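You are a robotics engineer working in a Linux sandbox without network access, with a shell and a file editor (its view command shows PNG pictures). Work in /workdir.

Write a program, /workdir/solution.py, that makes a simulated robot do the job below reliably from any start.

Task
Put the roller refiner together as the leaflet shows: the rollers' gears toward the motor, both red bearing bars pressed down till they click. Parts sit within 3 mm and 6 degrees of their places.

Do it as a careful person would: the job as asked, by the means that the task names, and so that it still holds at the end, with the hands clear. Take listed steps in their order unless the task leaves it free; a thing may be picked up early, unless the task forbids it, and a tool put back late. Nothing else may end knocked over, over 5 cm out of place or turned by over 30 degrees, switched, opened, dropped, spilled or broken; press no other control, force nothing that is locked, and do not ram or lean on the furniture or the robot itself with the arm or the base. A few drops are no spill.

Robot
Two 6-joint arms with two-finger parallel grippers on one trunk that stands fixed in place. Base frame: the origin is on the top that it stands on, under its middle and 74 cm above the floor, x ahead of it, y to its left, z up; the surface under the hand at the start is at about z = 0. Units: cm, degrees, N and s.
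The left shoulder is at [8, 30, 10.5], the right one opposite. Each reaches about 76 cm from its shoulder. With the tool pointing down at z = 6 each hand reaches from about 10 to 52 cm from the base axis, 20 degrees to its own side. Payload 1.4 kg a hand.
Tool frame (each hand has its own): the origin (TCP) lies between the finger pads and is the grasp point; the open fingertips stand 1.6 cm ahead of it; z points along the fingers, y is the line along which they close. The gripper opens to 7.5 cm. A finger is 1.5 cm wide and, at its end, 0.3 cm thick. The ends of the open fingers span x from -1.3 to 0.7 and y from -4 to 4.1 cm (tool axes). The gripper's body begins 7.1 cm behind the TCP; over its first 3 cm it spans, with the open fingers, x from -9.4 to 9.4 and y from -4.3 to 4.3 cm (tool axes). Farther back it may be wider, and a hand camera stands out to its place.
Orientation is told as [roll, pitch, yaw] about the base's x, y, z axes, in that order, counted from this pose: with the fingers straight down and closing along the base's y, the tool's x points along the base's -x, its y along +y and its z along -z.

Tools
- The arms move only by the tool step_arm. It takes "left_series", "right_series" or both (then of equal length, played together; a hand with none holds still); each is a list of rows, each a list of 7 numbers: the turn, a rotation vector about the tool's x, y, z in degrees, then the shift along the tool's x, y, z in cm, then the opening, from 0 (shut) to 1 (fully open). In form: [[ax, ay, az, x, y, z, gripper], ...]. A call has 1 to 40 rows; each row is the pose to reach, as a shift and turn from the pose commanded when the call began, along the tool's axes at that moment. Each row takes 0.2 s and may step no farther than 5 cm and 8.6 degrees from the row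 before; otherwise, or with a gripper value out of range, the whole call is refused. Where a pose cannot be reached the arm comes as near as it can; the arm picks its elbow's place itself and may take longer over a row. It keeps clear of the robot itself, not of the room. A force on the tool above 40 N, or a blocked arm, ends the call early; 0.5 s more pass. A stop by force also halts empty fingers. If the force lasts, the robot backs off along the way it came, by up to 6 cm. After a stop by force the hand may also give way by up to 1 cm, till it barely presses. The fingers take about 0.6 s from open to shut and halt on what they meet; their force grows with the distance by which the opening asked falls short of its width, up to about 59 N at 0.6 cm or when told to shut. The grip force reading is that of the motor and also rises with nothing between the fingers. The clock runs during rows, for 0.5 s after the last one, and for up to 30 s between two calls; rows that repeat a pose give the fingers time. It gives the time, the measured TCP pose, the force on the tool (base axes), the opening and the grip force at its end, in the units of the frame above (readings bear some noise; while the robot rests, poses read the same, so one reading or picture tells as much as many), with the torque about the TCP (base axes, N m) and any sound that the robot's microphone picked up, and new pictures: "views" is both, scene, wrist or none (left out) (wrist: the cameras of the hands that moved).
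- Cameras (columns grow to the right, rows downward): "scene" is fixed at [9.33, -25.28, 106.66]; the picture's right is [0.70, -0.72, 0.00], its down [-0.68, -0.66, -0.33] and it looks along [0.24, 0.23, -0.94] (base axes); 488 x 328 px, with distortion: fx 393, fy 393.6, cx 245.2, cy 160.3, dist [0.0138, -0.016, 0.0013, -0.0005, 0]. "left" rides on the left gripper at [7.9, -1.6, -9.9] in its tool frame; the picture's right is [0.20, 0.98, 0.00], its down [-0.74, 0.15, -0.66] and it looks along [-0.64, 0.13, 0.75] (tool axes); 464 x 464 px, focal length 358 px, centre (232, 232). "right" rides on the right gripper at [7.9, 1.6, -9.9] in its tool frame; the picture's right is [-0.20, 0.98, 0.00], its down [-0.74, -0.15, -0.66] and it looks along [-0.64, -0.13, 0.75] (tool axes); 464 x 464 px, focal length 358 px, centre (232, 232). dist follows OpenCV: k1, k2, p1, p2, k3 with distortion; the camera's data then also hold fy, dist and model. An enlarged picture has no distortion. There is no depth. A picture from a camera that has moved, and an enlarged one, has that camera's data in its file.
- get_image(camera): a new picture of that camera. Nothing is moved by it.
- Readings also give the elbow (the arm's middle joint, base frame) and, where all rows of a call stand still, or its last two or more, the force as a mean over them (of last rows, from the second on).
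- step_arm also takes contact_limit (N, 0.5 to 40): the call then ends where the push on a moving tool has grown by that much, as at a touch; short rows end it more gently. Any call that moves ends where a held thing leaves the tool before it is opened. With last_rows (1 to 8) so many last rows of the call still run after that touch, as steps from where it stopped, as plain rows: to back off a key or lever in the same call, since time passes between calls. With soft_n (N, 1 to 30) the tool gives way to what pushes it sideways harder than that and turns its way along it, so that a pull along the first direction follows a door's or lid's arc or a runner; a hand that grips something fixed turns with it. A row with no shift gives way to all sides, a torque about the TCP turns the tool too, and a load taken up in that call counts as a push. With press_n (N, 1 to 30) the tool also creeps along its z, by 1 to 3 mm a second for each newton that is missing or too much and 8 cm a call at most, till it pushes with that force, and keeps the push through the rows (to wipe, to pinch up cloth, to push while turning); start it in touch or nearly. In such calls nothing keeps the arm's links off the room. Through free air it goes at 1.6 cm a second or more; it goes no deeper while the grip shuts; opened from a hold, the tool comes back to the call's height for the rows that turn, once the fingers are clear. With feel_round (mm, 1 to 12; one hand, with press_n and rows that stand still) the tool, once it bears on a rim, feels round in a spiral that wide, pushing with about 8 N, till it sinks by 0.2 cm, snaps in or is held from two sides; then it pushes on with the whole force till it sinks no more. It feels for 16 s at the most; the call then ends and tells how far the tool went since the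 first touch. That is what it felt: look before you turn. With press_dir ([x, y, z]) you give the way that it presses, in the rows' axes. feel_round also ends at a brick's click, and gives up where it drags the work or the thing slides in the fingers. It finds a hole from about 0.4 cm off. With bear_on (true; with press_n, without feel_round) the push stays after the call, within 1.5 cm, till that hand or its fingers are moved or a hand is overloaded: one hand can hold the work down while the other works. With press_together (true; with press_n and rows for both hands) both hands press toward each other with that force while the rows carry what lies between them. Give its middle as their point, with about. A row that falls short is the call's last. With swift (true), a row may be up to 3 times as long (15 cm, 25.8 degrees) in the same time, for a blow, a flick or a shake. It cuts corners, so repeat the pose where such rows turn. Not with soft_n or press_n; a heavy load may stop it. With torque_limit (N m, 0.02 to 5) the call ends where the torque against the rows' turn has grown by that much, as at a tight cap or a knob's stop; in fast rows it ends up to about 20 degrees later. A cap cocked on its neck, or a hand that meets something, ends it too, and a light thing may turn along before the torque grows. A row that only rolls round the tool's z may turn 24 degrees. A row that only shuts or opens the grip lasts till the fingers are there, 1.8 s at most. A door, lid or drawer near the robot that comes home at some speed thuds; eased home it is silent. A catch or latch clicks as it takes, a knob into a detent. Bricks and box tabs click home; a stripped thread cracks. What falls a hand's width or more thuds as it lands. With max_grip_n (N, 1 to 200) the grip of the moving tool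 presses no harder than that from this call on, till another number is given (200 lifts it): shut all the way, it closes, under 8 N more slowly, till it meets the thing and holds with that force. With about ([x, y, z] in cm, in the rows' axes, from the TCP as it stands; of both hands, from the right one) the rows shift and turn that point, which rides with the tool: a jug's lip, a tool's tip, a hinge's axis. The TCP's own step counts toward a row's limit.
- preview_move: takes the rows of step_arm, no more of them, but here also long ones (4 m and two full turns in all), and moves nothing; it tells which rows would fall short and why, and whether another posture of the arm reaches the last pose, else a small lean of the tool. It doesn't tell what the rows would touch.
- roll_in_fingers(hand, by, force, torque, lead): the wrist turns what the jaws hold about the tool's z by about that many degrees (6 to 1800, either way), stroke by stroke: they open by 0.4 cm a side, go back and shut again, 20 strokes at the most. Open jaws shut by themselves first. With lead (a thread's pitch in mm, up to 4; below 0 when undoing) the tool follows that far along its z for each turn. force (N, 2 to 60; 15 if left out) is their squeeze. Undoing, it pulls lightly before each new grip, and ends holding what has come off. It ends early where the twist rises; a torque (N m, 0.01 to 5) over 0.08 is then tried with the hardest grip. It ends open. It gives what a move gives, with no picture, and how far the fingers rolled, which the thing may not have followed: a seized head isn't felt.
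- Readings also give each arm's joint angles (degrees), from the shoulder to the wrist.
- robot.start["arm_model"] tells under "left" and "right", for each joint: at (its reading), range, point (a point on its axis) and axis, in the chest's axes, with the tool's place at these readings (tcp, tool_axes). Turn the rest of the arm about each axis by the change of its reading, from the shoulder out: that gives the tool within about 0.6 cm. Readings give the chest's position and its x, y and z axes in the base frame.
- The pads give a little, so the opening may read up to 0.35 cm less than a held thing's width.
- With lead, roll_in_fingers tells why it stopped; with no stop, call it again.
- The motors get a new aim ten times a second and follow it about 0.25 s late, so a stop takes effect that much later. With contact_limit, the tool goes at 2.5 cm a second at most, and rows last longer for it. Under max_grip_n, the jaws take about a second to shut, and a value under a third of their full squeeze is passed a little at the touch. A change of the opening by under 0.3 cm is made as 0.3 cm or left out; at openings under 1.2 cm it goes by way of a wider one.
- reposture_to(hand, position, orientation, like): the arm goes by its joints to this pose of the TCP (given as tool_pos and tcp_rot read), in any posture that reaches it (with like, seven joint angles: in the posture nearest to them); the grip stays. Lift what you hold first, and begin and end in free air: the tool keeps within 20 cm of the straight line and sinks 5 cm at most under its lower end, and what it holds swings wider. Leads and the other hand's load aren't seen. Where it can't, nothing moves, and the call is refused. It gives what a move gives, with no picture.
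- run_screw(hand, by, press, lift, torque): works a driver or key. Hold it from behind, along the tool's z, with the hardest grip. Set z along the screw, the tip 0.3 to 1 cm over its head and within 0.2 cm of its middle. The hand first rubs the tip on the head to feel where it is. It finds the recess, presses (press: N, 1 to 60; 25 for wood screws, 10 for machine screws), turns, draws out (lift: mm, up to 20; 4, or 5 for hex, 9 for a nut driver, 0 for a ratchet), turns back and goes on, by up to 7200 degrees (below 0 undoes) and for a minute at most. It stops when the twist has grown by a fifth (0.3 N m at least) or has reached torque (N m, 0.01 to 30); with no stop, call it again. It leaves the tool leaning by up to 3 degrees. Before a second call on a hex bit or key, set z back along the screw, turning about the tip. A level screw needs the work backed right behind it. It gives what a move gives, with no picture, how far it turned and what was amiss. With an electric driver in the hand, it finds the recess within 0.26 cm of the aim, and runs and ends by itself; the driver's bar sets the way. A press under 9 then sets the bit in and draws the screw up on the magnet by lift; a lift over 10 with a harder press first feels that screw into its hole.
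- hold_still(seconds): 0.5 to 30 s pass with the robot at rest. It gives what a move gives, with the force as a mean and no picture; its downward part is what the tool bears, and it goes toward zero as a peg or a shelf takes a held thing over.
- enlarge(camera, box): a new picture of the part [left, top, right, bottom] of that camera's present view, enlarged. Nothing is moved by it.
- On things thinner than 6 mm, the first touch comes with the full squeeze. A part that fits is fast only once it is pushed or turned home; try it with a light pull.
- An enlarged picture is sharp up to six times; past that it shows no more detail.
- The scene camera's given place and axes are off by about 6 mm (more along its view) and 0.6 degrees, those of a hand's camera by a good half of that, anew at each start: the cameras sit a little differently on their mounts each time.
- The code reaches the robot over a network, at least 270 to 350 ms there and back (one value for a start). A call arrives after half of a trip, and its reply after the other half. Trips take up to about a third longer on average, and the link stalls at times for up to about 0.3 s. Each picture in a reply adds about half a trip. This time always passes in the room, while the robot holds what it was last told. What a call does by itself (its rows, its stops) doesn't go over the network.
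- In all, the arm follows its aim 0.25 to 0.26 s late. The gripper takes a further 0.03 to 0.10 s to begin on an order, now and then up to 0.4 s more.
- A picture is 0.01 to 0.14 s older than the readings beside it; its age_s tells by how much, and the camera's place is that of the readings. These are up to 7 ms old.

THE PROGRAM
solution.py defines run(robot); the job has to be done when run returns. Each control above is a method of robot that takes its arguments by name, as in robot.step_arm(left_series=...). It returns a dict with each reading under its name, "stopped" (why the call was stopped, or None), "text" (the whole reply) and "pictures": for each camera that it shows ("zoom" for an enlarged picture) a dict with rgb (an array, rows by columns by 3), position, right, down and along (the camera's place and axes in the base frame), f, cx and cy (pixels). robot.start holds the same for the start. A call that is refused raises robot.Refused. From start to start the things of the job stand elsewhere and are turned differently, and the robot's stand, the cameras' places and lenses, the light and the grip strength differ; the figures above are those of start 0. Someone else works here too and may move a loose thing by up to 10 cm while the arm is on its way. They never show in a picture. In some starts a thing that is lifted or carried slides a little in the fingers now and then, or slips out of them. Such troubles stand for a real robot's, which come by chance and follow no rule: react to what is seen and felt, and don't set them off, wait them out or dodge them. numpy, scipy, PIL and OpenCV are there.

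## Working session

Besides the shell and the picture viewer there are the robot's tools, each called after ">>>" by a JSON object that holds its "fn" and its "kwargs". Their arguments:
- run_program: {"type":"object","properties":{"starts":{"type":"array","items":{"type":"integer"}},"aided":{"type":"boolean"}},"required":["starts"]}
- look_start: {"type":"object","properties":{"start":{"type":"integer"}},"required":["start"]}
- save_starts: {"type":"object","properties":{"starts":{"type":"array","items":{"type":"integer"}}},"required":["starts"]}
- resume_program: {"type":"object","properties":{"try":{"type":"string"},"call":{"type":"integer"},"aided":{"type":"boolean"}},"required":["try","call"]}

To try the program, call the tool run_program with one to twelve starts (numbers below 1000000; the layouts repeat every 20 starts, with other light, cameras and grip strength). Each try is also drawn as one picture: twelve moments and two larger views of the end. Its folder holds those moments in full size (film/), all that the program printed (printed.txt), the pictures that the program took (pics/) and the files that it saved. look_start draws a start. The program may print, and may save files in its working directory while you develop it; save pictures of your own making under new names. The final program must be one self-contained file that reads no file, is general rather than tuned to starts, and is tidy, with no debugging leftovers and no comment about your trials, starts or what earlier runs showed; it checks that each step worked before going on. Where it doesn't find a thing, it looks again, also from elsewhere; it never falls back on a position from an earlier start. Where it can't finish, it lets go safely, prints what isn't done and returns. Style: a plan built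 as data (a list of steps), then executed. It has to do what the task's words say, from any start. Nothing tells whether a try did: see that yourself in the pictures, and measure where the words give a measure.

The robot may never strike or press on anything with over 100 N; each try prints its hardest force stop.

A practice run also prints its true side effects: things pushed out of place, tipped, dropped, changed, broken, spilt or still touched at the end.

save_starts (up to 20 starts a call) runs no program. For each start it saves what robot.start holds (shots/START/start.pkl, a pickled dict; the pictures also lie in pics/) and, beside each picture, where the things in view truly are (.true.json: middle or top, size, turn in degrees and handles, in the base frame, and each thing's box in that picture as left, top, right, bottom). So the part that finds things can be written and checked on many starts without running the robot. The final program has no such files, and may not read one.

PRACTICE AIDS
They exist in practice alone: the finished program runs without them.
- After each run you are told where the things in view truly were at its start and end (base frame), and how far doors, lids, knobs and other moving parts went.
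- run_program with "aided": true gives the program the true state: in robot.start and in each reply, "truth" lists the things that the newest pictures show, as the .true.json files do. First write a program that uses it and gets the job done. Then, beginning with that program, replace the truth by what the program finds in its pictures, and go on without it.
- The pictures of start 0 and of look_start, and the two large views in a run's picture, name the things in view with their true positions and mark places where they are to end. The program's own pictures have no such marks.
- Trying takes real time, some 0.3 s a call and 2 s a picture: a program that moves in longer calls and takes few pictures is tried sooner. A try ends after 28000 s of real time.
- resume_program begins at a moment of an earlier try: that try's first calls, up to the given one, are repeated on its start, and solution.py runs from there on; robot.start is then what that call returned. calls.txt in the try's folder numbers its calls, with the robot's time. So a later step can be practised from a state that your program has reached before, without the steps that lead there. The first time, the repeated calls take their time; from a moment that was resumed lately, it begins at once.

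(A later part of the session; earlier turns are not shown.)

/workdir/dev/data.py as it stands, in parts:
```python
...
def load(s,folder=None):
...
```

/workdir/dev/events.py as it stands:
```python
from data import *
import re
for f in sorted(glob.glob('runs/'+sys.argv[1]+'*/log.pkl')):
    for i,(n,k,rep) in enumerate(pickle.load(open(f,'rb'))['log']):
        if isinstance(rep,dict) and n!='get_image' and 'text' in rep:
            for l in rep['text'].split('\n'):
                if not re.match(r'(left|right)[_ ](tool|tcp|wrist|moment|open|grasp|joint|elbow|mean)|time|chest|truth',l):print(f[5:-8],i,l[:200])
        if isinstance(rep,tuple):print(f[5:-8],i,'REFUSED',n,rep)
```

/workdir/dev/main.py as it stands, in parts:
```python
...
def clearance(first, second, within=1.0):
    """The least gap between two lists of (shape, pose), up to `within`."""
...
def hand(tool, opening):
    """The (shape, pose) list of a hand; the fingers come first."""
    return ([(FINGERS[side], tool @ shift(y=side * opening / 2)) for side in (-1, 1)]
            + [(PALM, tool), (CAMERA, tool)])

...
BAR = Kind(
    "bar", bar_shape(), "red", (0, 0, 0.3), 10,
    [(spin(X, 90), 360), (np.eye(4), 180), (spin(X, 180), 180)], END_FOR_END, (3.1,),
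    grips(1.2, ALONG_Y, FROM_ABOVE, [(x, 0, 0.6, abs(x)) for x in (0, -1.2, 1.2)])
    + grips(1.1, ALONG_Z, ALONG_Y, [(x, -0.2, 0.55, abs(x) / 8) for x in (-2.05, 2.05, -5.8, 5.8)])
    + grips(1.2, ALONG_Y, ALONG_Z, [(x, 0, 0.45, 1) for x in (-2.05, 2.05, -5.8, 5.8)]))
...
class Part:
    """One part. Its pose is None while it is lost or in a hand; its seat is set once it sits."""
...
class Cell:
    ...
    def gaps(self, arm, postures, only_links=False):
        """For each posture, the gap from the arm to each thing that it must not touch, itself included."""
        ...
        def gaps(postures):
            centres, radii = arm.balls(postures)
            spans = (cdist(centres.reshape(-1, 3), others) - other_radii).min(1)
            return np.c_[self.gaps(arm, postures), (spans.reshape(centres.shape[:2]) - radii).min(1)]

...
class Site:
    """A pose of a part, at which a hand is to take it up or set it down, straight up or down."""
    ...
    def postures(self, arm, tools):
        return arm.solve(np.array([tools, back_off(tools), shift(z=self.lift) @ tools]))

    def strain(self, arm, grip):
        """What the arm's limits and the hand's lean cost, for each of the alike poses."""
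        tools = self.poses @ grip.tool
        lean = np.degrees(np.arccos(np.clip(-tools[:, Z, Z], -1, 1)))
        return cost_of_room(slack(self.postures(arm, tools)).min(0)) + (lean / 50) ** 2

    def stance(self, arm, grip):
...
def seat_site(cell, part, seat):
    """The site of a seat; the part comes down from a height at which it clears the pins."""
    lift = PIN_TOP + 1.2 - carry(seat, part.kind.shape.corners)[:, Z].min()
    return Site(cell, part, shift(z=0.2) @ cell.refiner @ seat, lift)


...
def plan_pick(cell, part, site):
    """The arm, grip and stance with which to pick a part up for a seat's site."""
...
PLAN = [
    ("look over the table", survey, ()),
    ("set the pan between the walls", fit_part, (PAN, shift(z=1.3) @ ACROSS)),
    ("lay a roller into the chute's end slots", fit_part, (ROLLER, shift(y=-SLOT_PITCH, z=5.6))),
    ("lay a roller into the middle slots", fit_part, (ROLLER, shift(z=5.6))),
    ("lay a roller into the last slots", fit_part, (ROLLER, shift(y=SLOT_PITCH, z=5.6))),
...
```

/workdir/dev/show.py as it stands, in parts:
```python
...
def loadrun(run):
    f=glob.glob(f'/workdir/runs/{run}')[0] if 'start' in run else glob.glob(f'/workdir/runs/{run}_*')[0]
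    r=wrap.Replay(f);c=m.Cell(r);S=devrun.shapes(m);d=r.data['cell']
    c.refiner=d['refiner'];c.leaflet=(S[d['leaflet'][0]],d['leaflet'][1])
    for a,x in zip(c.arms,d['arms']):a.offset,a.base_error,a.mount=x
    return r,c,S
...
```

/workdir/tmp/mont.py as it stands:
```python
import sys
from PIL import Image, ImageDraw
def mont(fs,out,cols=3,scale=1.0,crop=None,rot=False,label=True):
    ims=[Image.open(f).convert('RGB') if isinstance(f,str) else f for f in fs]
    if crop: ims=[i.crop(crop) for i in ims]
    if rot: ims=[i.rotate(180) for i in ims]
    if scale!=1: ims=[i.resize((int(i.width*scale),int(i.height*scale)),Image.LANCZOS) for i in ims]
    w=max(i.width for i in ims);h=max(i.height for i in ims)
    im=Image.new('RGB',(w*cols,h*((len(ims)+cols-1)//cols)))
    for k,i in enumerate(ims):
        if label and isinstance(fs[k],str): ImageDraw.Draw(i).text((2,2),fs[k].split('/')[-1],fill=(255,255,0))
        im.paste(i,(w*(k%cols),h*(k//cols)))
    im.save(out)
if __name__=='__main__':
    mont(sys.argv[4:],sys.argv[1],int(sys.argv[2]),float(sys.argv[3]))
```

```bash
cd /workdir; cat tmp/t18.py; cat dev/data.py; cat dev/wrap.py; cat tmp/t17.py; ls tmp shots dev | head -120
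```

```text
from data import *
KN={'refiner roller':m.ROLLER,'bearing bar':m.BAR,'feed hopper':m.HOPPER,'drip pan':m.PAN,'take-off chute':m.CHUTE}
from main import shift,spin,X,Y,Z
SEATS=[x[2] for x in m.PLAN if len(x[2])==2]
def desc(kind,g):
    p=m.carry(g.tool,[(0,0,m.TIP-m.PAD)])[0];return f'g{kind.grips.index(g)} w{g.width} at{p.round(1)} z{g.tool[:3,2].round(1)}'
def setup(s):
    import os
    c,V,C,truth=loadc(s);f=f'tmp/leaf{s}.pkl'
    if not os.path.exists(f):pickle.dump(m.find_leaflet(V+C,c.refiner),open(f,'wb'))
    c.leaflet=(m.LEAFLET,pickle.load(open(f,'rb')))
    c.parts=[m.Part(KN[n],T) for n,T in pickle.load(open(f'tmp/parts{s}.pkl','rb'))]
    return c
if __name__=='__main__':
  for s in map(int,sys.argv[1:]):
    c=setup(s);print('start',s)
    for kind,seat in SEATS:
        t=time.time();pk=min((m.plan_pick(c,p,m.seat_site(c,p,seat)) for p in c.parts if p.kind is kind and p.seat is None),key=lambda p:p.cost)
        part=pk.part or [p for p in c.parts if p.kind is kind and p.seat is None][0];site=m.seat_site(c,part,seat)
        if pk.arm is None:print('  ',kind.name,'FAIL')
        else:
            arm,g,st,cost=pk.arm,pk.grip,pk.stance,pk.cost;se=site.stance(arm,g)
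            lean=lambda T:round(np.degrees(np.arccos(-T[2,2])))
            line=f'  {kind.name:6} {arm.name[0]} {cost:.1f} {desc(kind,g)} pick {st.cost:.1f} o{st.opening:.1f} l{lean(st.pose@g.tool)}'
            if se.cost>m.HAND_OVER_COST+6:
                me=m.plan_meeting(c,arm,g,kind,site.options(c.other(arm),kind));line+=f' MEET {me.cost:.1f} {desc(kind,me.grip)} at {arm.tool(me.posture)[:3,3].round()}'
                arm,g=c.other(arm),me.grip;se=site.stance(arm,g)
            line+=f' seat {se.cost:.1f} o{se.opening:.1f} l{lean(se.pose@g.tool)} {time.time()-t:.1f}s';t=time.time()
            arm.load,arm.hold,arm.opening=part,g,g.width;old=part.pose;part.pose=None;I=m.Insertion(c,arm,site);c.travel=lambda a,q:setattr(c,'got',(a.tool(q)@a.mount)[:3,3]-c.refiner[:3,3])
            way=[I.tool_at(kind.gates[0]),I.tool_at(I.lift),I.tool_at(0),m.back_off(I.tool_at(0))]
            try:c.watch(arm,np.array(way),kind.shape,shift(z=kind.gates[0])@I.seat);line+=f' own{((way[0]@arm.mount)[:3,3]-c.refiner[:3,3]).round()} obs{c.got.round()} {time.time()-t:.1f}s'
            except m.Setback as e:line+=' NOWATCH'
            arm.load=None;arm.opening=7.5
            print(line,flush=True)
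        part.seat=seat;part.pose=c.refiner@seat
import sys,glob,pickle,time;sys.path[:0]=['/workdir/dev','/workdir/tmp']
import main as m,numpy as np,cv2,wrap
from mont import mont,Image
np.set_printoptions(precision=2,suppress=True,linewidth=200)
RUN={int(f.split('start')[1]):f for f in glob.glob('/workdir/runs/01[123]_start*')}
def load(s,folder=None):
    r=wrap.Replay(folder or RUN[s]);c=m.Cell(r);V=[];truth={}
    for n,k,rep in r.log:
        if isinstance(rep,tuple):continue
        if 'left_tool_pos' in rep:
            for a in c.arms:a.take(rep)
        for t in rep.get('truth',[]):truth[t['name'],tuple(t['centre'])]=t
        if n=='get_image':V.append(m.View(c.arms[k['camera']=='right'],rep['pictures'][k['camera']]))
    n=r.data.get('n',0)
    return c,V[:n],V[n:],list(truth.values())
def draw(v,items,others=(),scale=2,crop=None):
    im=cv2.resize(v.rgb,None,fx=scale,fy=scale,interpolation=cv2.INTER_CUBIC);allp=[]
    for i,(sh,T) in enumerate(items):
        o=v.outline(sh,T,[x for x in list(others)+list(items) if x[1] is not T],3000);allp.append(o.pixels)
        for p in (o.pixels+.5)*scale-.5:cv2.circle(im,tuple((p*16).round().astype(int)),8,[(255,255,0),(0,255,255),(255,0,255)][i%3],-1,cv2.LINE_AA,4)
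    im=Image.fromarray(im)
    if crop:
        c=(allp[0].mean(0) if len(allp[0]) else np.array([232,232]))*scale;im=im.crop((c[0]-crop,c[1]-crop,c[0]+crop,c[1]+crop))
    return im
def sheet(ims,cols=4,scale=1):mont(ims,'/workdir/tmp/m0.png',cols,scale)
def loadc(s):
    c,V,C,truth=load(s);T,A=pickle.load(open('/workdir/tmp/calib.pkl','rb'))[s];c.refiner=T
    for a,x in zip(c.arms,A):a.offset,a.base_error,a.mount=x
    for v in V+C:v.update()
    return c,V,C,truth
import pickle,time,traceback,sys,os
class Logger:
    def __init__(s,robot):
        s._r=robot;s.start=robot.start;s.Refused=robot.Refused;s.log=[('start',{},robot.start)];s.t=time.time()
    def __getattr__(s,name):
        f=getattr(s._r,name)
        def call(**k):
            try:r=f(**k)
            except s.Refused as e:
                s.log.append((name,k,e.args));raise
            s.log.append((name,k,r));return r
        return call
    def save(s,**extra):
        pickle.dump(dict(log=s.log,**extra),open('log.pkl','wb'))
        print('calls',len(s.log),'pics',sum(n in('get_image','enlarge') for n,_,_ in s.log),'real',round(time.time()-s.t),'cpu',round(time.process_time()))
class Diverged(BaseException):pass
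class Replay:
    class Refused(Exception):pass
    def __init__(s,folder):
        s.data=pickle.load(open(folder+'/log.pkl','rb'));s.log=s.data['log'];s.start=s.log[0][2];s.i=0
    def __getattr__(s,name):
        def call(**k):
            s.i+=1
            if s.i>=len(s.log) or s.log[s.i][0]!=name:raise Diverged(s.i)
            r=s.log[s.i][2]
            if isinstance(r,tuple):raise s.Refused(*r)
            return r
        return call
from data import *
import itertools
K=[('refiner roller',m.ROLLER)]*3+[('bearing bar',m.BAR)]*2+[('feed hopper',m.HOPPER),('drip pan',m.PAN),('take-off chute',m.CHUTE)]
for s in map(int,sys.argv[1:]):
    c,V,C,truth=loadc(s);V=V+C;known=[];t=time.time();line=f'{s}:';out=[]
    fixed=[(m.REFINER,c.refiner),(m.BOARD,c.refiner),(m.MOUNTS,np.eye(4)),(m.POLE,np.eye(4))]
    for name,k in K:
        tc=np.array([x['centre'] for x in truth if x['name']==name])
        G=m.grid((0,c.refiner[0,3]+22),(-70,48),.5,4 if k is m.ROLLER else 1.8);best=m.Fit(None);line+=' | '+k.name
        for p in itertools.islice(m.patches(k,V,G,known+fixed[2:]),8):
            f=m.recognise(k,p,V,fixed+known)
            e=m.norm(m.carry(f.pose,[k.shape.middle])[0]-tc,axis=1).min()
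            line+=f' {f.score:.2f}/{f.worth:.0f}'+(f'(!{e:.1f})' if e>.9 else '')
            best=max(best,f,key=lambda f:f.worth)
            if best.worth>10:break
        known.append((k.shape,best.pose));out.append((name,best.pose))
    print(line,round(time.time()-t),flush=True)
    pickle.dump(out,open(f'tmp/parts{s}.pkl','wb'))
dev:
__pycache__
build.py
collect.py
data.py
devrun.py
events.py
fake.py
fitpar.py
geo.py
kin.py
main.py
models.py
mv.py
par.json
show.py
slides.py
src
wrap.py

shots:
0
1
10
11
12
13
14
15
16
17
18
19
2
3
4
5
6
7
8
9

tmp:
a.py
b1.py
b2.py
ba.py
calib.pkl
cams8.pkl
e1.py
e1b.py
e1c.py
e2.py
f1.py
f2.py
f3.py
f4.py
g1.py
g2.py
g3.py
g3b.py
g4.py
g5.py
g6.py
k.py
leaf0.pkl
leaf14.pkl
leaf2.pkl
m0.png
m1.png
mont.py
o1.txt
o2.txt
p_bar.pkl
p_chute.pkl
p_grip.pkl
p_grip2.pkl
p_grip3.pkl
p_hopper.pkl
p_pan.pkl
p_refiner.pkl
p_roller.pkl
parts0.pkl
parts1.pkl
parts10.pkl
parts11.pkl
parts12.pkl
parts13.pkl
parts14.pkl
parts15.pkl
parts16.pkl
parts17.pkl
parts18.pkl
parts2.pkl
parts3.pkl
parts4.pkl
parts5.pkl
parts6.pkl
parts7.pkl
parts8.pkl
parts9.pkl
sheet.py
sight.pkl
t1.py
t10.py
t11.py
t12.py
t13.py
t14.png
t14.py
t15.png
t16.py
t17.py
t18.py
t2.py
t3.py
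t4.py
t5.py
t6.png
t6.py
```

```bash
cd /workdir; cat > tmp/lay.py <<'E'
import json,glob,numpy as np
for s in range(20):
    things={}
    for f in glob.glob(f'shots/{s}/**/*.true.json',recursive=True):
        d=json.load(open(f))
        for t in (d if isinstance(d,list) else d.get('things',d)):
            things[(t['name'],tuple(t.get('centre',t.get('top',[]))))]=t
    out=[]
    for (n,c),t in sorted(things.items()):
        if any(k in n for k in('bar','pan','hopper','chute','roller refiner')):out.append(f"{n.split()[-1][:3]} {c[0]:.0f},{c[1]:.0f},{c[2]:.1f} y{t.get('yaw',0):.0f} t{t.get('tilt',0):.0f}")
    print(s,' | '.join(out))
E
python3 tmp/lay.py
```

```text
0 bar 15,-9,0.6 y-123 t90 | bar 36,-25,1.5 y-99 t90 | pan 30,23,1.7 y-90 t0 | hop 45,-22,3.0 y-66 t0 | ref 38,-2,6.2 y-90 t0 | chu 50,-39,1.7 y82 t21
1 bar 22,-43,1.2 y-126 t90 | bar 32,-36,2.4 y-90 t0 | pan 21,13,1.4 y-92 t8 | hop 54,-30,2.2 y0 t63 | ref 38,-12,6.2 y-90 t0 | chu 45,-51,1.6 y-37 t18
2 bar 18,-40,1.5 y-78 t109 | bar 32,-50,1.6 y27 t101 | pan 19,10,1.7 y-136 t0 | hop 36,-34,3.0 y16 t0 | ref 33,-12,6.2 y-90 t0 | chu 46,-49,1.6 y-31 t22
3 bar 15,-11,0.6 y-97 t90 | bar 35,-34,1.5 y-117 t90 | pan 20,18,1.5 y-25 t4 | hop 42,-24,3.0 y-26 t0 | ref 38,-2,6.2 y-90 t0 | chu 46,-38,2.6 y-75 t7
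4 bar 23,-26,1.2 y101 t70 | bar 32,-26,2.4 y-90 t0 | pan 22,22,1.4 y98 t8 | hop 47,-21,3.0 y16 t0 | ref 38,-2,6.2 y-90 t0 | chu 41,-37,2.7 y-56 t5
5 bar 12,-12,0.6 y136 t90 | bar 49,-23,1.5 y5 t90 | pan 24,27,1.7 y-118 t0 | hop 44,-16,3.0 y-90 t0 | ref 38,3,6.2 y-90 t0 | chu 52,-34,1.5 y-137 t30
6 bar 30,-32,1.5 y-90 t90 | pan 20,18,1.7 y158 t0 | hop 46,-22,3.0 y-29 t0 | ref 33,-2,6.2 y-90 t0 | chu 37,-42,1.5 y38 t28
7 bar 29,-37,1.5 y-17 t90 | bar 32,-26,2.4 y-90 t0 | pan 20,18,1.4 y-30 t4 | hop 40,-21,3.0 y-14 t0 | ref 38,-2,6.2 y-90 t0 | chu 49,-41,1.6 y-25 t20
8 bar 17,-5,0.6 y58 t90 | bar 44,-36,1.3 y11 t102 | pan 25,27,1.7 y-85 t0 | hop 42,-18,3.0 y95 t0 | ref 38,3,6.2 y-90 t0 | chu 53,-26,1.4 y-175 t33
9 bar 21,-10,1.2 y-153 t90 | bar 32,-26,2.4 y-90 t0 | pan 28,20,1.7 y-99 t0 | hop 41,-19,3.0 y57 t0 | ref 38,-2,6.2 y-90 t0 | chu 50,-39,1.7 y93 t22
10 bar 17,-17,0.6 y-41 t90 | bar 41,-28,1.5 y2 t90 | pan 19,15,1.3 y-103 t5 | hop 39,-18,3.0 y96 t0 | ref 38,-2,6.2 y-90 t0 | chu 42,-39,1.7 y-117 t19
11 bar 25,-24,1.5 y-95 t90 | bar 32,-38,1.5 y159 t90 | pan 20,22,1.4 y67 t5 | hop 41,-21,3.0 y143 t0 | ref 38,-2,6.2 y-90 t0 | chu 42,-42,1.5 y-72 t13
12 bar 24,-33,1.5 y92 t90 | bar 32,-26,2.4 y-90 t0 | pan 26,20,1.7 y-19 t0 | hop 45,-22,3.0 y10 t0 | ref 38,-2,6.2 y-90 t0 | chu 39,-41,1.5 y49 t30
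13 bar 29,-34,1.5 y-10 t90 | bar 32,-26,2.4 y-90 t0 | pan 23,22,1.6 y24 t5 | hop 46,-24,3.0 y48 t0 | ref 38,-2,6.2 y-90 t0 | chu 40,-38,1.8 y-46 t19
14 bar 14,-44,0.6 y112 t90 | bar 32,-46,2.4 y-90 t0 | pan 15,-1,0.8 y-71 t0 | hop 43,-40,3.0 y-113 t0 | ref 38,-22,6.2 y-90 t0 | chu 46,-61,1.6 y-33 t19
15 bar 4,-14,0.6 y-32 t90 | bar 24,-36,1.5 y62 t90 | pan 20,23,1.7 y-90 t0 | hop 28,-19,3.0 y-104 t0 | ref 28,-2,6.2 y-90 t0 | chu 34,-34,3.6 y-90 t0
16 bar 19,-22,1.1 y-172 t90 | bar 32,-36,2.4 y-90 t0 | pan 17,7,0.8 y-66 t0 | hop 49,-32,3.0 y144 t0 | ref 38,-12,6.2 y-90 t0 | chu 46,-50,1.7 y103 t22
17 bar 19,-9,1.0 y133 t86 | bar 36,-22,1.5 y-78 t90 | pan 25,21,1.7 y-58 t0 | hop 43,-24,3.0 y-173 t0 | ref 38,-2,6.2 y-90 t0 | chu 50,-40,1.7 y-43 t17
18 bar 8,-13,0.6 y123 t90 | bar 28,-22,2.4 y-90 t0 | pan 22,28,1.7 y-113 t0 | hop 40,-17,3.0 y82 t0 | ref 33,3,6.2 y-90 t0 | chu 41,-32,1.8 y-110 t19
19 bar 19,-20,0.6 y-83 t90 | bar 32,-36,2.4 y-90 t0 | pan 20,10,1.5 y-35 t4 | hop 39,-32,3.0 y-164 t0 | ref 38,-12,6.2 y-90 t0 | chu 51,-47,1.7 y-33 t19
```

```bash
cd /workdir; cat > tmp/v1.py <<'E'
from show import *
from main import shift,spin
r,c,S=loadrun('021_start0')
for i,x in enumerate(r.data['recs']):
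    if x['tag']=='recognise':print(i,x['shape'],round(x['worth'],1),x['pose'][:3,3])
E
./py tmp/v1.py
```

```text
30 ROLLER 12.6 [42.55 23.12  3.21]
31 ROLLER 11.4 [42.66 16.18  3.45]
32 ROLLER 14.5 [42.33 30.27  3.61]
33 BAR 26.0 [14.88 -8.75  0.44]
34 BAR 26.0 [14.89 -8.75  0.45]
35 HOPPER 18.9 [ 45.23 -21.65   0.52]
36 PAN 13.4 [30.11 22.99  0.76]
37 CHUTE 5.2 [ 4.76 54.96  3.35]
38 CHUTE 4.1 [ 0.95 48.39  3.72]
39 CHUTE 11.7 [ 48.98 -39.33   0.93]
```

```bash
cd /workdir; cat > tmp/v1.py <<'E'
from show import *
from main import shift,spin
r,c,S=loadrun('021_start0')
R=r.data['recs']
c.parts=[m.Part(getattr(m,R[i]['shape']),R[i]['pose']) for i in (33,35,39)]
p=c.parts[0];print(p.pose)
L=m.Site(c,p,p.pose,m.PICK_LIFT)
for arm in c.arms:
    for k,g in enumerate(m.BAR.grips):
        st=L.strain(arm,g)
        if st.min()<np.inf:
            j=st.argmin();tool=L.poses[j]@g.tool
            print(arm.name,k,st,round(m.clearance(m.hand(tool,g.width),L.obstacles,.8),2),c.gaps(arm,L.postures(arm,tool),only_links=True).min(0),L.stance(arm,g).cost)
print(m.plan_pick(c,p,m.seat_site(c,p,m.PLAN[5][2][1])).cost)
c.parts.append(m.Part(m.BAR,R[34]['pose']))
print(m.plan_pick(c,p,m.seat_site(c,p,m.PLAN[5][2][1])).cost)
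E
./py tmp/v1.py
```

```text
[[-0.55  0.01 -0.84 14.88]
 [-0.84 -0.01  0.55 -8.75]
 [ 0.    1.    0.01  0.44]
 [ 0.    0.    0.    1.  ]]
left 35 [ inf 0.49] 0.2 [18.4   5.47  3.34 28.82  6.03  9.64  3.68] 4.565801226282537
left 36 [ inf 0.16] 0.27 [17.49  4.07  3.8  32.56  8.96 10.1   3.99] 3.329100684741524
left 37 [ inf 0.41] 0.43 [12.07  1.95  3.03 37.7  12.91  9.33  2.26] 4.398100106805812
left 45 [ inf 0.49] 0.2 [17.47  4.53  3.34 26.23  3.62  9.64  4.7 ] 4.608781544934698
left 46 [ inf 0.16] 0.27 [17.01  4.08  3.79 30.07  6.26 10.09  3.83] 3.3670145851191413
left 47 [inf  0.] 0.43 [13.59  6.09  3.03 35.33 10.29  9.33  3.8 ] 3.985353916402181
left 55 [ inf 0.49] 0.2 [19.59  5.47  3.35 31.13  8.49  9.65  3.89] 4.526687510174942
left 56 [ inf 0.16] 0.27 [18.12  4.06  3.8  34.78 11.1  10.1   3.01] 3.2946208762268796
left 64 [ inf 1.56] -0.15 [15.41  6.62 -1.71 19.25 -2.54  4.59  8.39] inf
left 65 [ inf 0.49] 0.19 [16.99  5.13  3.34 23.81  3.31  9.64  5.59] 4.648290369342789
left 66 [ inf 0.16] 0.26 [16.37  4.09  3.79 27.74  3.76 10.09  4.82] 4.1422095734408835
left 67 [inf  0.] 0.43 [14.12  6.08  3.02 33.12  7.92  9.32  3.51] inf
right 31 [ inf 0.16] 0.27 [ 0.68  6.83  3.8  36.01 10.27 10.1   3.77] 5.195249300877942
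right 32 [inf  0.] 0.43 [ 3.4   6.13  3.02 32.43  6.4   9.32  4.59] 3.985353916402181
right 33 [ inf 1.71] 0.26 [ 4.04  4.58  0.78 28.31  3.25  7.08  4.81] inf
right 40 [ inf 1.06] 0.2 [ 3.27  5.27  3.35 36.5  10.84  9.65  4.52] inf
right 41 [ inf 0.16] 0.27 [ 3.55  6.82  3.79 33.8   7.82 10.09  4.02] 3.358830320400299
right 42 [inf  0.] 0.43 [ 6.35  5.01  3.02 30.31  4.03  9.32  4.8 ] 3.985353916402181
right 51 [ inf 0.52] -1.84 [-1.73  5.16  3.8  38.13 12.61 10.1   5.49] inf
right 52 [inf  0.] 0.44 [ 0.83  6.13  3.03 34.42  8.61  9.33  4.9 ] inf
right 53 [ inf 0.97] 0.27 [ 2.32  3.65  0.78 30.22  4.56  7.08  4.33] inf
right 60 [ inf 0.49] 0.19 [ 5.93  5.25  3.34 34.5   8.62  9.64  4.13] 4.641993700852313
right 61 [ inf 0.16] 0.26 [ 6.22  3.39  3.79 31.84  5.64 10.09  4.36] 3.393668350725873
right 62 [inf  0.] 0.43 [ 8.22  5.24  3.02 28.4   2.69  9.32  5.77] 1.6054863702509636
right 93 [ inf 4.49] -3.85 [  0.79   1.64 -12.69  15.07  10.72 -10.48  17.83] inf
right 108 [4.49  inf] -3.85 [  0.79   1.64 -12.69  15.07  10.72 -10.48  17.83] inf
13.32218647587714
inf
```

```bash
cd /workdir; ./tr 021_start3 "Step: lay a roller into the chute" 200 | head -75
```

```text
[136] ## Step: lay a roller into the chute's end slots
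[136] plan_pick 0.3 left g1 open 6.4 part [42.87 16.02 3.61] 0.1s
[136] plan_pick 0.3 left g1 open 6.4 part [42.98 23.06 3.56] 0.1s
[136] plan_pick 0.3 left g1 open 6.4 part [42.93 30.14 3.38] 0.1s
[137] travel right to [25.64 -43.63 26.81] qerr [0.26 0.23 -0.42 0.69 -0.24 0.2] 0.0s
[138] travel left to [40.5 29.95 11.44] qerr [-0.52 -0.44 0.04 0.13 -0.28 -0.46] 0.0s
[139] fit#70 part ROLLER s 0.38 w 8.3 moved [-0.28 0.24 0.24] [0.6 -0. 0.1]
[141] l settle2 4.84 to [41.84 30.26 7.06] err [-0.06 -0.04 -0.14] 0.34deg F [3. 0. -0.] sag [0.12 -0.1 -0.14 0.06 0.09 -0.13]
[142] fit#71 part ROLLER s 0.42 w 14.3 moved [-0.01 -0.08 0.02] [0.6 -0.2 -0.2]
[144] l settle2 0.18 to [41.81 30.14 7.08] err [-0.02 0.05 0.18] 0.35deg F [2. 1. 0.] sag [0.09 0.08 0.01 -0.18 0.26 0.1]
[145] l approach1 2.77 to [42.68 30.25 4.63] err [-0.04 0.08 -0.04] 0.23deg F [-1. -1. 2.]
[146] set_jaws left 0.00 -> 3.94 0.0s
[147] fit#72 load ROLLER s 0.48 w 13.5 moved [0.04 -0.01 0.16] [-0. -0.4 0.1]
[147] at [7.23 32.03 2.69] yaw -0.3 up [-0.4 2.8] true [7.6 31.5 3.1] yaw 0 tilt 90
[148] l approach1 6.50 to [42.57 30.32 10.89] err [-0.72 0.01 -1.3] 2.62deg F [-1. -0. -7.]
[149] travel left to [35.29 -5.64 15.56] qerr [0.2 0.75 1.08 0.63 0.47 0.36] 0.2s
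[153] l settle4 1.29 to [35.29 -5.64 15.56] err [-0.08 0.07 -0.01] 0.32deg F [-1. 1. -5.] sag [0.01 -1.69 -0.82 -1.33 -0.07 -0.1]
[154] travel right to [43.48 -19.56 17.85] qerr [-0.06 -0.6 0.31 -0.16 0.6 -0.21] 0.0s
[154] watch camera [12.17 -20.21 28.26] own [-10.81 -4.9 21.59] 0.7s
[155] fit#73 refiner REFINER s 0.46 w 16.0 moved [0.05 0.21 -0.01] [-0.5 0.1 -0.2]
[156] fit#74 refiner REFINER s 0.30 w 10.7 moved [-0.18 0.08 -0.05] [0.1 0.1 0.2]
[156] fit#75 gauge ROLLER s 0.43 w 14.5 moved [-0.02 -0.3 -0.01] [0. -0.5 0.3]
[156] at [-0.03 -4.32 13.85] yaw 0.3 up [0.4 -7.2] true [0. -4.3 13.8] yaw 0 tilt 90
[162] l settle6 0.25 to [35.32 -5.34 15.57] err [0.09 0.01 -0.42] 0.23deg F [-4. 5. -8.] sag [-0. -1.37 -1.06 -1.18 -0.02 -0.12]
[163] l approach1 0.43 to [35.32 -5.34 14.72] err [0.03 0.06 -0.05] 0.12deg F [6. -5. -0.]
[164] l approach1 0.79 to [35.32 -5.34 13.88] err [0.06 0.03 -0.12] 0.25deg F [5. -5. -2.]
[165] l approach1 0.73 to [35.32 -5.34 13.04] err [-0.08 -0. -0.09] 0.10deg F [2. -1. -4.]
[166] l approach1 0.76 to [35.32 -5.34 12.2] err [-0.06 0. 0.] 0.10deg F [2. -4. -3.]
[167] fit#76 refiner REFINER s 0.41 w 15.9 moved [0.08 0.23 0.02] [-0.4 -0. -0.2]
[168] fit#77 refiner REFINER s 0.29 w 9.3 moved [-0.16 0.06 -0.06] [0.2 -0. 0.1]
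[168] fit#78 gauge ROLLER s 0.39 w 13.9 moved [-0. 0.03 -0.06] [-0. 0.1 -0.]
[168] at [0. -4.07 10.45] yaw -0.0 up [-0.1 -7.4] true [0. -4.1 10.4] yaw 0 tilt 90
[169] l approach1 0.70 to [35.32 -5.36 11.5] err [-0.08 0.04 -0.05] 0.12deg F [4. -4. -3.]
[170] l approach1 0.70 to [35.32 -5.36 10.75] err [-0.03 -0.05 0.07] 0.14deg F [5. -6. -2.]
[171] fit#79 refiner REFINER s 0.38 w 14.9 moved [0.07 0.23 0.01] [-0.4 -0. -0.1]
[172] fit#80 refiner REFINER s 0.27 w 8.1 moved [-0.18 0.08 -0.09] [-0. -0.1 0.2]
[172] fit#81 gauge ROLLER s 0.38 w 13.1 moved [0.02 0.02 -0.05] [-0.1 0. -0.2]
[172] at [0.06 -4.14 9.01] yaw -0.2 up [-0. -7.7] true [0.1 -4.1 9.] yaw 0 tilt 90
[173] l approach1 0.94 to [35.3 -5.38 9.88] err [-0.05 -0.05 -0.18] 0.20deg F [2. -4. -3.]
[174] l approach1 0.75 to [35.3 -5.38 8.96] err [-0.05 0.02 -0.05] 0.16deg F [3. -2. -3.]
[175] l approach1 0.88 to [35.3 -5.38 8.03] err [-0.06 -0. 0.14] 0.17deg F [1. -2. -3.]
[176] l approach1 1.07 to [35.3 -5.38 7.11] err [0.1 -0.04 0.22] 0.21deg F [3. -3. 0.]
[177] fit#82 refiner REFINER s 0.39 w 17.7 moved [0.05 0.25 -0.05] [-0.4 -0. -0.2]
[178] fit#83 refiner REFINER s 0.22 w 6.0 moved [-0.17 -0.03 -0.39] [-3.1 -0.3 0.2]
[178] fit#84 gauge ROLLER s 0.41 w 10.3 moved [-0.04 -0.01 0.11] [0. -0. 0.1]
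[178] at [0.12 -4.15 5.63] yaw 0.1 up [0.1 -7.6] true [0.2 -4.1 5.6] yaw 0 tilt 90
[178] ## down roller [0.06 -0.05 0.03] 0.23541410658206824
[180] set_jaws left 6.40 -> 6.43 0.0s
[181] l approach1 6.67 to [33.13 -4.54 13.5] err [-0.03 0. -0.33] 0.30deg F [-0. 1. -3.]
[182] fit#85 refiner REFINER s 0.39 w 18.8 moved [-0.03 0.15 -0.06] [-0.3 0.1 -0.4]
[183] fit#86 refiner REFINER s 0.31 w 11.2 moved [-0.16 0.06 -0.07] [-0. 0. 0.2]
[183] fit#87 gauge ROLLER s 0.42 w 10.5 moved [0.06 -0.05 -0.] [0. -0.1 0.2]
[183] at [0.13 -4.15 5.6] yaw 0.2 up [0.1 -7.4] true [0.2 -4.1 5.6] yaw 0 tilt 90
[183] ## roller error (array([0.06, -0.05, -0.]), np.float64(0.2380749365417316)) 0.41589402849074614 10.477893563272673
[183] ## Step: lay a roller into the middle slots
[183] plan_pick 3.9 left g11 open 6.4 part [42.87 16.02 3.61] 1.2s
[183] plan_pick 3.9 left g11 open 6.4 part [42.98 23.06 3.56] 1.2s
[184] travel right to [25.64 -43.63 26.81] qerr [-0.4 0.09 0.06 0.25 -0.76 -0.07] 0.0s
[185] travel left to [39.34 15.73 11.64] qerr [-0.22 -0.82 -0.04 0.42 0.36 -0.08] 0.0s
[186] fit#88 part ROLLER s 0.38 w 8.3 moved [-0.05 0.3 -0.01] [0.6 0.4 -0.4]
[188] l settle2 5.45 to [40.99 16.18 7.04] err [-0.07 0.03 -0.09] 0.18deg F [1. -0. -0.] sag [0.01 0.01 -0.19 0.06 0. -0.08]
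[189] fit#89 part ROLLER s 0.39 w 12.9 moved [-0.07 -0.06 0.09] [0.8 -0.3 -0.2]
[191] l settle2 0.21 to [40.91 16.08 7.12] err [0.02 -0.08 -0.01] 0.22deg F [-1. 1. 0.] sag [0.09 -0.04 -0.13 0.08 0.04 0.18]
[192] l approach1 2.59 to [41.79 16.22 4.68] err [-0.05 -0.08 0.07] 0.23deg F [-1. -0. 1.]
[193] set_jaws left 0.00 -> 3.90 0.0s
[194] fit#90 load ROLLER s 0.43 w 11.3 moved [-0.03 0. -0.02] [0. 0.2 0.1]
[194] at [7.39 17.96 2.74] yaw -0.3 up [-0.4 3.7] true [7.6 17.5 3.1] yaw 0 tilt 90
[195] l approach1 6.50 to [41.74 16.23 11.22] err [-0.66 0.35 -1.18] 2.67deg F [0. -0. -5.]
[196] travel left to [34.35 -0.87 15.55] qerr [0.35 0.36 0.65 3.53 -2.02 0.96] 0.3s
[200] l settle4 2.21 to [34.35 -0.87 15.55] err [-0.22 0.11 -0.2] 0.80deg F [-2. 1. -6.] sag [-0.19 -1.2 -1.43 -3.39 1.41 -0.56]
[201] travel right to [29.43 -9.93 17.05] qerr [-0.06 -0.01 -0.24 0.03 0.61 -0.18] 0.0s
[201] watch camera [-6.77 -10.42 28.14] own [-11.84 4.37 20.62] 0.7s
[202] fit#91 refiner REFINER s 0.41 w 14.7 moved [0.15 -0.02 0.03] [-0.4 -0.5 -0.1]
[203] fit#92 refiner REFINER s 0.34 w 14.8 moved [-0.15 0.17 0.08] [0.2 0.3 0.3]
[203] fit#93 gauge ROLLER s 0.38 w 12.6 moved [-0.04 -0.21 0.01] [-0.1 0.2 -0.]
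```

```bash
cd /workdir; ./tr 021_start3 "Step: click a bar onto the motor" 200 | head -90; ./py dev/events.py 021
```

```text
[282] ## Step: click a bar onto the motor's wall
[282] plan_pick 14.4 right g57 open 3.5 part [34.64 -34.31 1.52] 1.9s
[282] plan_pick 14.1 right g62 open 2.5 part [15.08 -10.88 0.45] 1.7s
[283] travel left to [25.72 43.62 26.68] qerr [0.47 0.21 0.5 -0.61 0.87 0.2] 0.0s
[284] travel right to [15.3 -5.08 9.21] qerr [-0.17 0.33 -0.17 0.27 -0.26 -0.06] 0.0s
[285] fit#124 part BAR s 0.67 w 14.6 moved [-0.14 0.05 0.16] [0.5 -1.3 0.2]
[287] r settle2 4.64 to [15.04 -5.05 4.51] err [-0.02 -0.07 -0.08] 0.25deg F [-0. -2. -2.] sag [0.05 -0.11 -0.08 -0.02 0.07 0.04]
[288] fit#125 part BAR s 0.55 w 17.6 moved [-0. -0.04 -0.02] [0.3 0.4 -0.]
[290] r settle2 0.10 to [15.07 -5.11 4.52] err [0.01 -0.02 0.06] 0.23deg F [-1. -1. -0.] sag [0.17 -0.01 -0.05 -0.11 0.18 -0.02]
[291] r approach1 2.66 to [15.11 -5.07 1.93] err [-0.08 -0.01 -0.03] 0.18deg F [1. -1. 1.]
[292] set_jaws right 0.00 -> 1.00 0.0s
[293] fit#126 load BAR s 0.49 w 12.5 moved [0.05 0.1 0.04] [-0.2 0.7 0.4]
[293] at [-20.14 -9.36 -0.22] yaw 83.5 up [0.5 -57.3] true [-19.8 -9.4 -0.3] yaw -7 tilt 91
[294] r approach1 6.50 to [15.03 -5.09 8.38] err [-0.03 0.02 -0.05] 0.30deg F [1. -1. -2.]
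[295] travel right to [20.76 -4.88 14.33] qerr [0.46 0.26 -0.26 0.38 0.75 -0.34] 0.1s
[296] fit#127 load BAR s 0.51 w 12.8 moved [0.08 -0.05 -0.1] [0.1 0. -0.2]
[296] at [-19.89 -0.93 12.91] yaw -24.5 up [-9.9 -45.1] true [-19.9 -1.1 12.8] yaw 246 tilt 54
[297] travel left to [14.72 3.76 18.49] qerr [0.24 0.35 -0.8 0.53 -0.15 0.34] 0.0s
[298] fit#128 part BAR s 0.48 w 10.1 moved [-0.07 -0.45 -0.11] [-1.7 0.4 -0.]
[300] l settle2 3.94 to [15.22 0.68 16.29] err [-0.05 0.02 -0.08] 0.33deg F [0. -0. -3.] sag [-0.11 -0.06 -0.11 0.04 -0.33 0.01]
[301] fit#129 part BAR s 0.50 w 15.8 moved [0.06 0.01 0.01] [-0.1 -0.3 0.2]
[303] l settle2 0.12 to [15.26 0.7 16.29] err [-0.04 0.06 -0.05] 0.16deg F [-2. 0. -1.] sag [-0.05 0.12 -0.26 -0.04 -0.19 0.13]
[304] l approach1 2.63 to [15.68 -1.42 14.84] err [0.01 0.01 -0.09] 0.39deg F [0. 2. 1.]
[305] set_jaws left 0.00 -> 1.13 0.0s
[306] fit#130 load BAR s 0.56 w 13.4 moved [-0.17 0.16 0.08] [-0.3 0.6 -0.2]
[306] at [-19.97 -1.3 12.79] yaw -24.8 up [-9.6 -46.1] true [-20. -1.1 12.7] yaw 245 tilt 55
[308] set_jaws right 3.50 -> 3.49 0.0s
[309] r approach1 6.00 to [19.91 -8.48 18.87] err [0.02 -0.1 -0.06] 0.28deg F [-1. 1. -2.]
[310] travel right to [25.64 -43.63 26.81] qerr [-0.96 0.03 0.25 -0.07 -1.08 -0.81] 0.0s
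[311] travel left to [39.78 -1.21 15.89] qerr [-0.36 -0.95 0.75 -0.36 0.03 -0.29] 0.1s
[313] l settle2 0.52 to [39.78 -1.21 15.89] err [-0.09 -0.01 0.05] 0.38deg F [-3. 2. -2.] sag [0.14 0.31 -0.39 -0.02 0.17 0.14]
[314] travel right to [27.27 -5.26 16.31] qerr [-0.28 0.07 -0.08 -0.09 -0.39 0.1] 0.0s
[314] watch camera [-14.21 -13.82 17.8] own [2.51 12.51 18.71] 1.0s
[315] fit#131 refiner REFINER s 0.51 w 19.5 moved [0.14 0.01 -0.09] [-0.7 -0.1 -0.2]
[316] fit#132 refiner REFINER s 0.39 w 14.9 moved [-0.12 0.21 -0.01] [0. 0.2 0.1]
[316] fit#133 gauge BAR s 0.49 w 15.9 moved [0.07 -0.03 0.24] [0.8 0.2 0.1]
[316] at [4.39 -0.03 13.54] yaw -90.0 up [-1.1 0.1] true [4.4 0. 13.5] yaw 180 tilt 1
[322] l settle6 0.30 to [39.7 -1.16 15.65] err [0.17 0.02 -0.11] 0.12deg F [-1. 1. -1.] sag [-0.01 -0.13 -0.1 -0.19 0.08 -0.04]
[323] l approach1 0.74 to [39.7 -1.16 14.82] err [0.04 0.06 -0.03] 0.12deg F [4. -2. 1.]
[324] l approach1 0.81 to [39.7 -1.16 13.98] err [-0.06 0.11 -0.11] 0.12deg F [3. -2. 1.]
[325] l approach1 0.73 to [39.7 -1.16 13.15] err [0.02 0.09 -0.07] 0.13deg F [5. -3. 2.]
[326] fit#134 refiner REFINER s 0.47 w 18.0 moved [0.12 0.07 -0.07] [-0.4 -0.2 0.]
[327] fit#135 refiner REFINER s 0.37 w 13.7 moved [-0.09 0.21 -0.01] [0. 0.2 0.]
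[327] fit#136 gauge BAR s 0.55 w 18.8 moved [0. 0.02 -0.08] [-0.1 -0.2 -0.1]
[327] at [4.43 0.11 10.6] yaw -90.0 up [0.1 0.2] true [4.4 0.1 10.6] yaw 180 tilt 0
[333] l settle6 0.19 to [39.7 -1.18 13.24] err [-0.01 -0.06 0.07] 0.23deg F [0. 0. -1.] sag [0.09 -0.25 -0.07 -0.21 0.14 0.03]
[334] l approach1 0.92 to [39.7 -1.18 12.39] err [-0.03 -0.02 0.29] 0.18deg F [3. -1. 0.]
[335] l approach1 1.14 to [39.7 -1.18 11.54] err [-0.02 0.05 -0.04] 0.22deg F [4. -2. 2.]
[336] l approach1 0.81 to [39.7 -1.18 10.69] err [-0.08 -0.05 -0.31] 0.18deg F [2. -3. 1.]
[337] l approach1 0.55 to [39.7 -1.18 9.84] err [-0.01 -0.08 0.38] 0.27deg F [2. -2. 3.]
[338] fit#137 refiner REFINER s 0.43 w 14.5 moved [0.12 0.02 -0.14] [-0.7 -0.1 -0.2]
[339] fit#138 refiner REFINER s 0.40 w 13.7 moved [-0.1 0.15 0.] [0. 0.2 -0.1]
[339] fit#139 gauge BAR s 0.51 w 15.3 moved [0.03 0.04 0.08] [0.3 -0.2 0.1]
[339] at [4.42 -0.04 7.8] yaw -90.1 up [-0.1 0.1] true [4.4 0. 7.8] yaw 180 tilt 0
[339] ## down bar [0.02 -0.04 0.15] 0.1830966458591174
[342] ## click ['left_wrist_force: [0.0, -1.1, 23.3]', 'left_mean force: [0.81, -1.14, 22.84]', 'left_grasp_force: 60.3', 'right_wrist_force: [0.0, -0.9, 0.5]', 'right_mean force: [0.19, -0.08, 0.41]'
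[344] set_jaws left 3.60 -> 3.63 0.0s
[345] l approach1 4.21 to [39.59 1.18 13.5] err [-0.04 -0.01 -0.23] 0.68deg F [1. -0. -3.]
[346] fit#140 refiner REFINER s 0.42 w 15.1 moved [0.16 0.13 -0.06] [-0.6 -0.2 -0.]
[347] fit#141 refiner REFINER s 0.38 w 13.4 moved [-0.09 0.14 0.] [0. 0.2 -0.1]
[347] fit#142 gauge BAR s 0.47 w 14.8 moved [-0.02 -0.04 0.03] [-0.1 -0.1 -0.1]
[347] at [4.38 -0.04 7.68] yaw -90.1 up [0.1 0.1] true [4.4 0. 7.7] yaw 180 tilt 0
[347] ## bar error (array([-0.02, -0.04, 0.03]), np.float64(0.09947644115473414)) 0.46826457106939384 14.772285954699722
[347] ## Step: click a bar onto the front wall
[347] plan_pick 12.1 right g57 open 3.5 part [34.64 -34.31 1.52] 1.6s
[348] travel left to [25.72 43.62 26.68] qerr [-0.02 0.66 -0.86 0.1 0.61 0.37] 0.0s
[349] travel right to [31.27 -39.02 10.29] qerr [0.25 -0.16 0.31 -0.42 0.18 -0.31] 0.0s
[350] fit#143 part BAR s 0.64 w 13.2 moved [-0.18 0.01 0.06] [1. 1.2 -0.2]
[352] r settle2 4.77 to [31.27 -39.16 5.45] err [0.01 -0.03 -0.05] 0.03deg F [0. -1. -0.] sag [0.03 -0.09 -0.02 0.1 -0.02 0.04]
[353] fit#144 part BAR s 0.56 w 17.4 moved [-0.08 0.03 0.01] [1.3 -0.6 0.1]
[356] r settle3 0.15 to [31.16 -39.22 5.31] err [0.05 0.04 -0.04] 0.18deg F [-0. 0. -1.] sag [-0.17 0.08 -0.26 0.21 0.02 -0.02]
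[357] r approach1 2.56 to [31.2 -39.17 2.71] err [0.05 -0.05 -0.1] 0.18deg F [1. -2. 2.]
[358] set_jaws right 0.00 -> 0.99 0.0s
[359] fit#145 load BAR s 0.52 w 12.6 moved [0.09 0.14 -0.] [-0.3 -0. -0.1]
[359] at [-0.37 -32.85 0.64] yaw 62.6 up [1.2 -57.3] true [0. -32.8 0.6] yaw -28 tilt 90
[360] r approach1 6.50 to [31.2 -39.19 9.] err [-0.08 -0.05 -0.04] 0.14deg F [1. 0. -2.]
[362] travel right to [26.08 13.48 14.82] qerr [-0.37 -0.58 -0.31 0.74 -0.24 0.01] 0.2s
[363] fit#146 load BAR s 0.55 w 13.5 moved [0.23 0.21 -0.09] [1. 1. 0.9]
[363] at [-3.85 12.02 12.81] yaw -26.7 up [-0.5 -43.1] true [-3.7 11.9 12.6] yaw 243 tilt 49
[364] travel left to [32.01 16.56 18.72] qerr [0.26 -0.67 0.43 -0.57 -0.47 -0.22] 0.0s
[365] fit#147 part BAR s 0.40 w 7.3 moved [-0.42 -0.04 -0.69] [3.1 2.9 -4.]
[367] l settle2 4.08 to [31.91 13.66 16.07] err [0.04 0. -0.08] 0.17deg F [1. 0. 0.] sag [0.04 -0.15 0.07 0. 0.13 -0.02]
[368] fit#148 part BAR s 0.41 w 12.1 moved [0.3 -0.18 0.03] [-4.8 -3.2 4.1]
[371] l settle3 0.23 to [31.8 13.76 15.85] err [0.05 0.01 0.08] 0.37deg F [0. -1. 0.] sag [0.01 0.21 -0.3 -0.03 0.02 -0.08]
[372] l approach1 2.65 to [31.76 11.68 14.29] err [0.14 0.01 0.33] 0.45deg F [2. 1. 1.]
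[373] set_jaws left 0.00 -> 1.13 0.0s
[374] fit#149 load BAR s 0.45 w 8.7 moved [-0.01 0.19 0.12] [-0. 0.4 -0.3]
[374] at [-3.96 11.86 12.15] yaw -27.1 up [0.5 -43.8] true [-3.8 11.9 12.5] yaw 243 tilt 50
[376] set_jaws right 3.50 -> 3.49 0.0s
[377] r approach1 6.00 to [24.38 9.73 19.62] err [0.04 0.05 0.14] 0.34deg F [0. 1. -1.]
021_start2 395 heard: snap
021_start2 454 heard: snap
021_start3 341 heard: snap
021_start3 400 heard: snap
```

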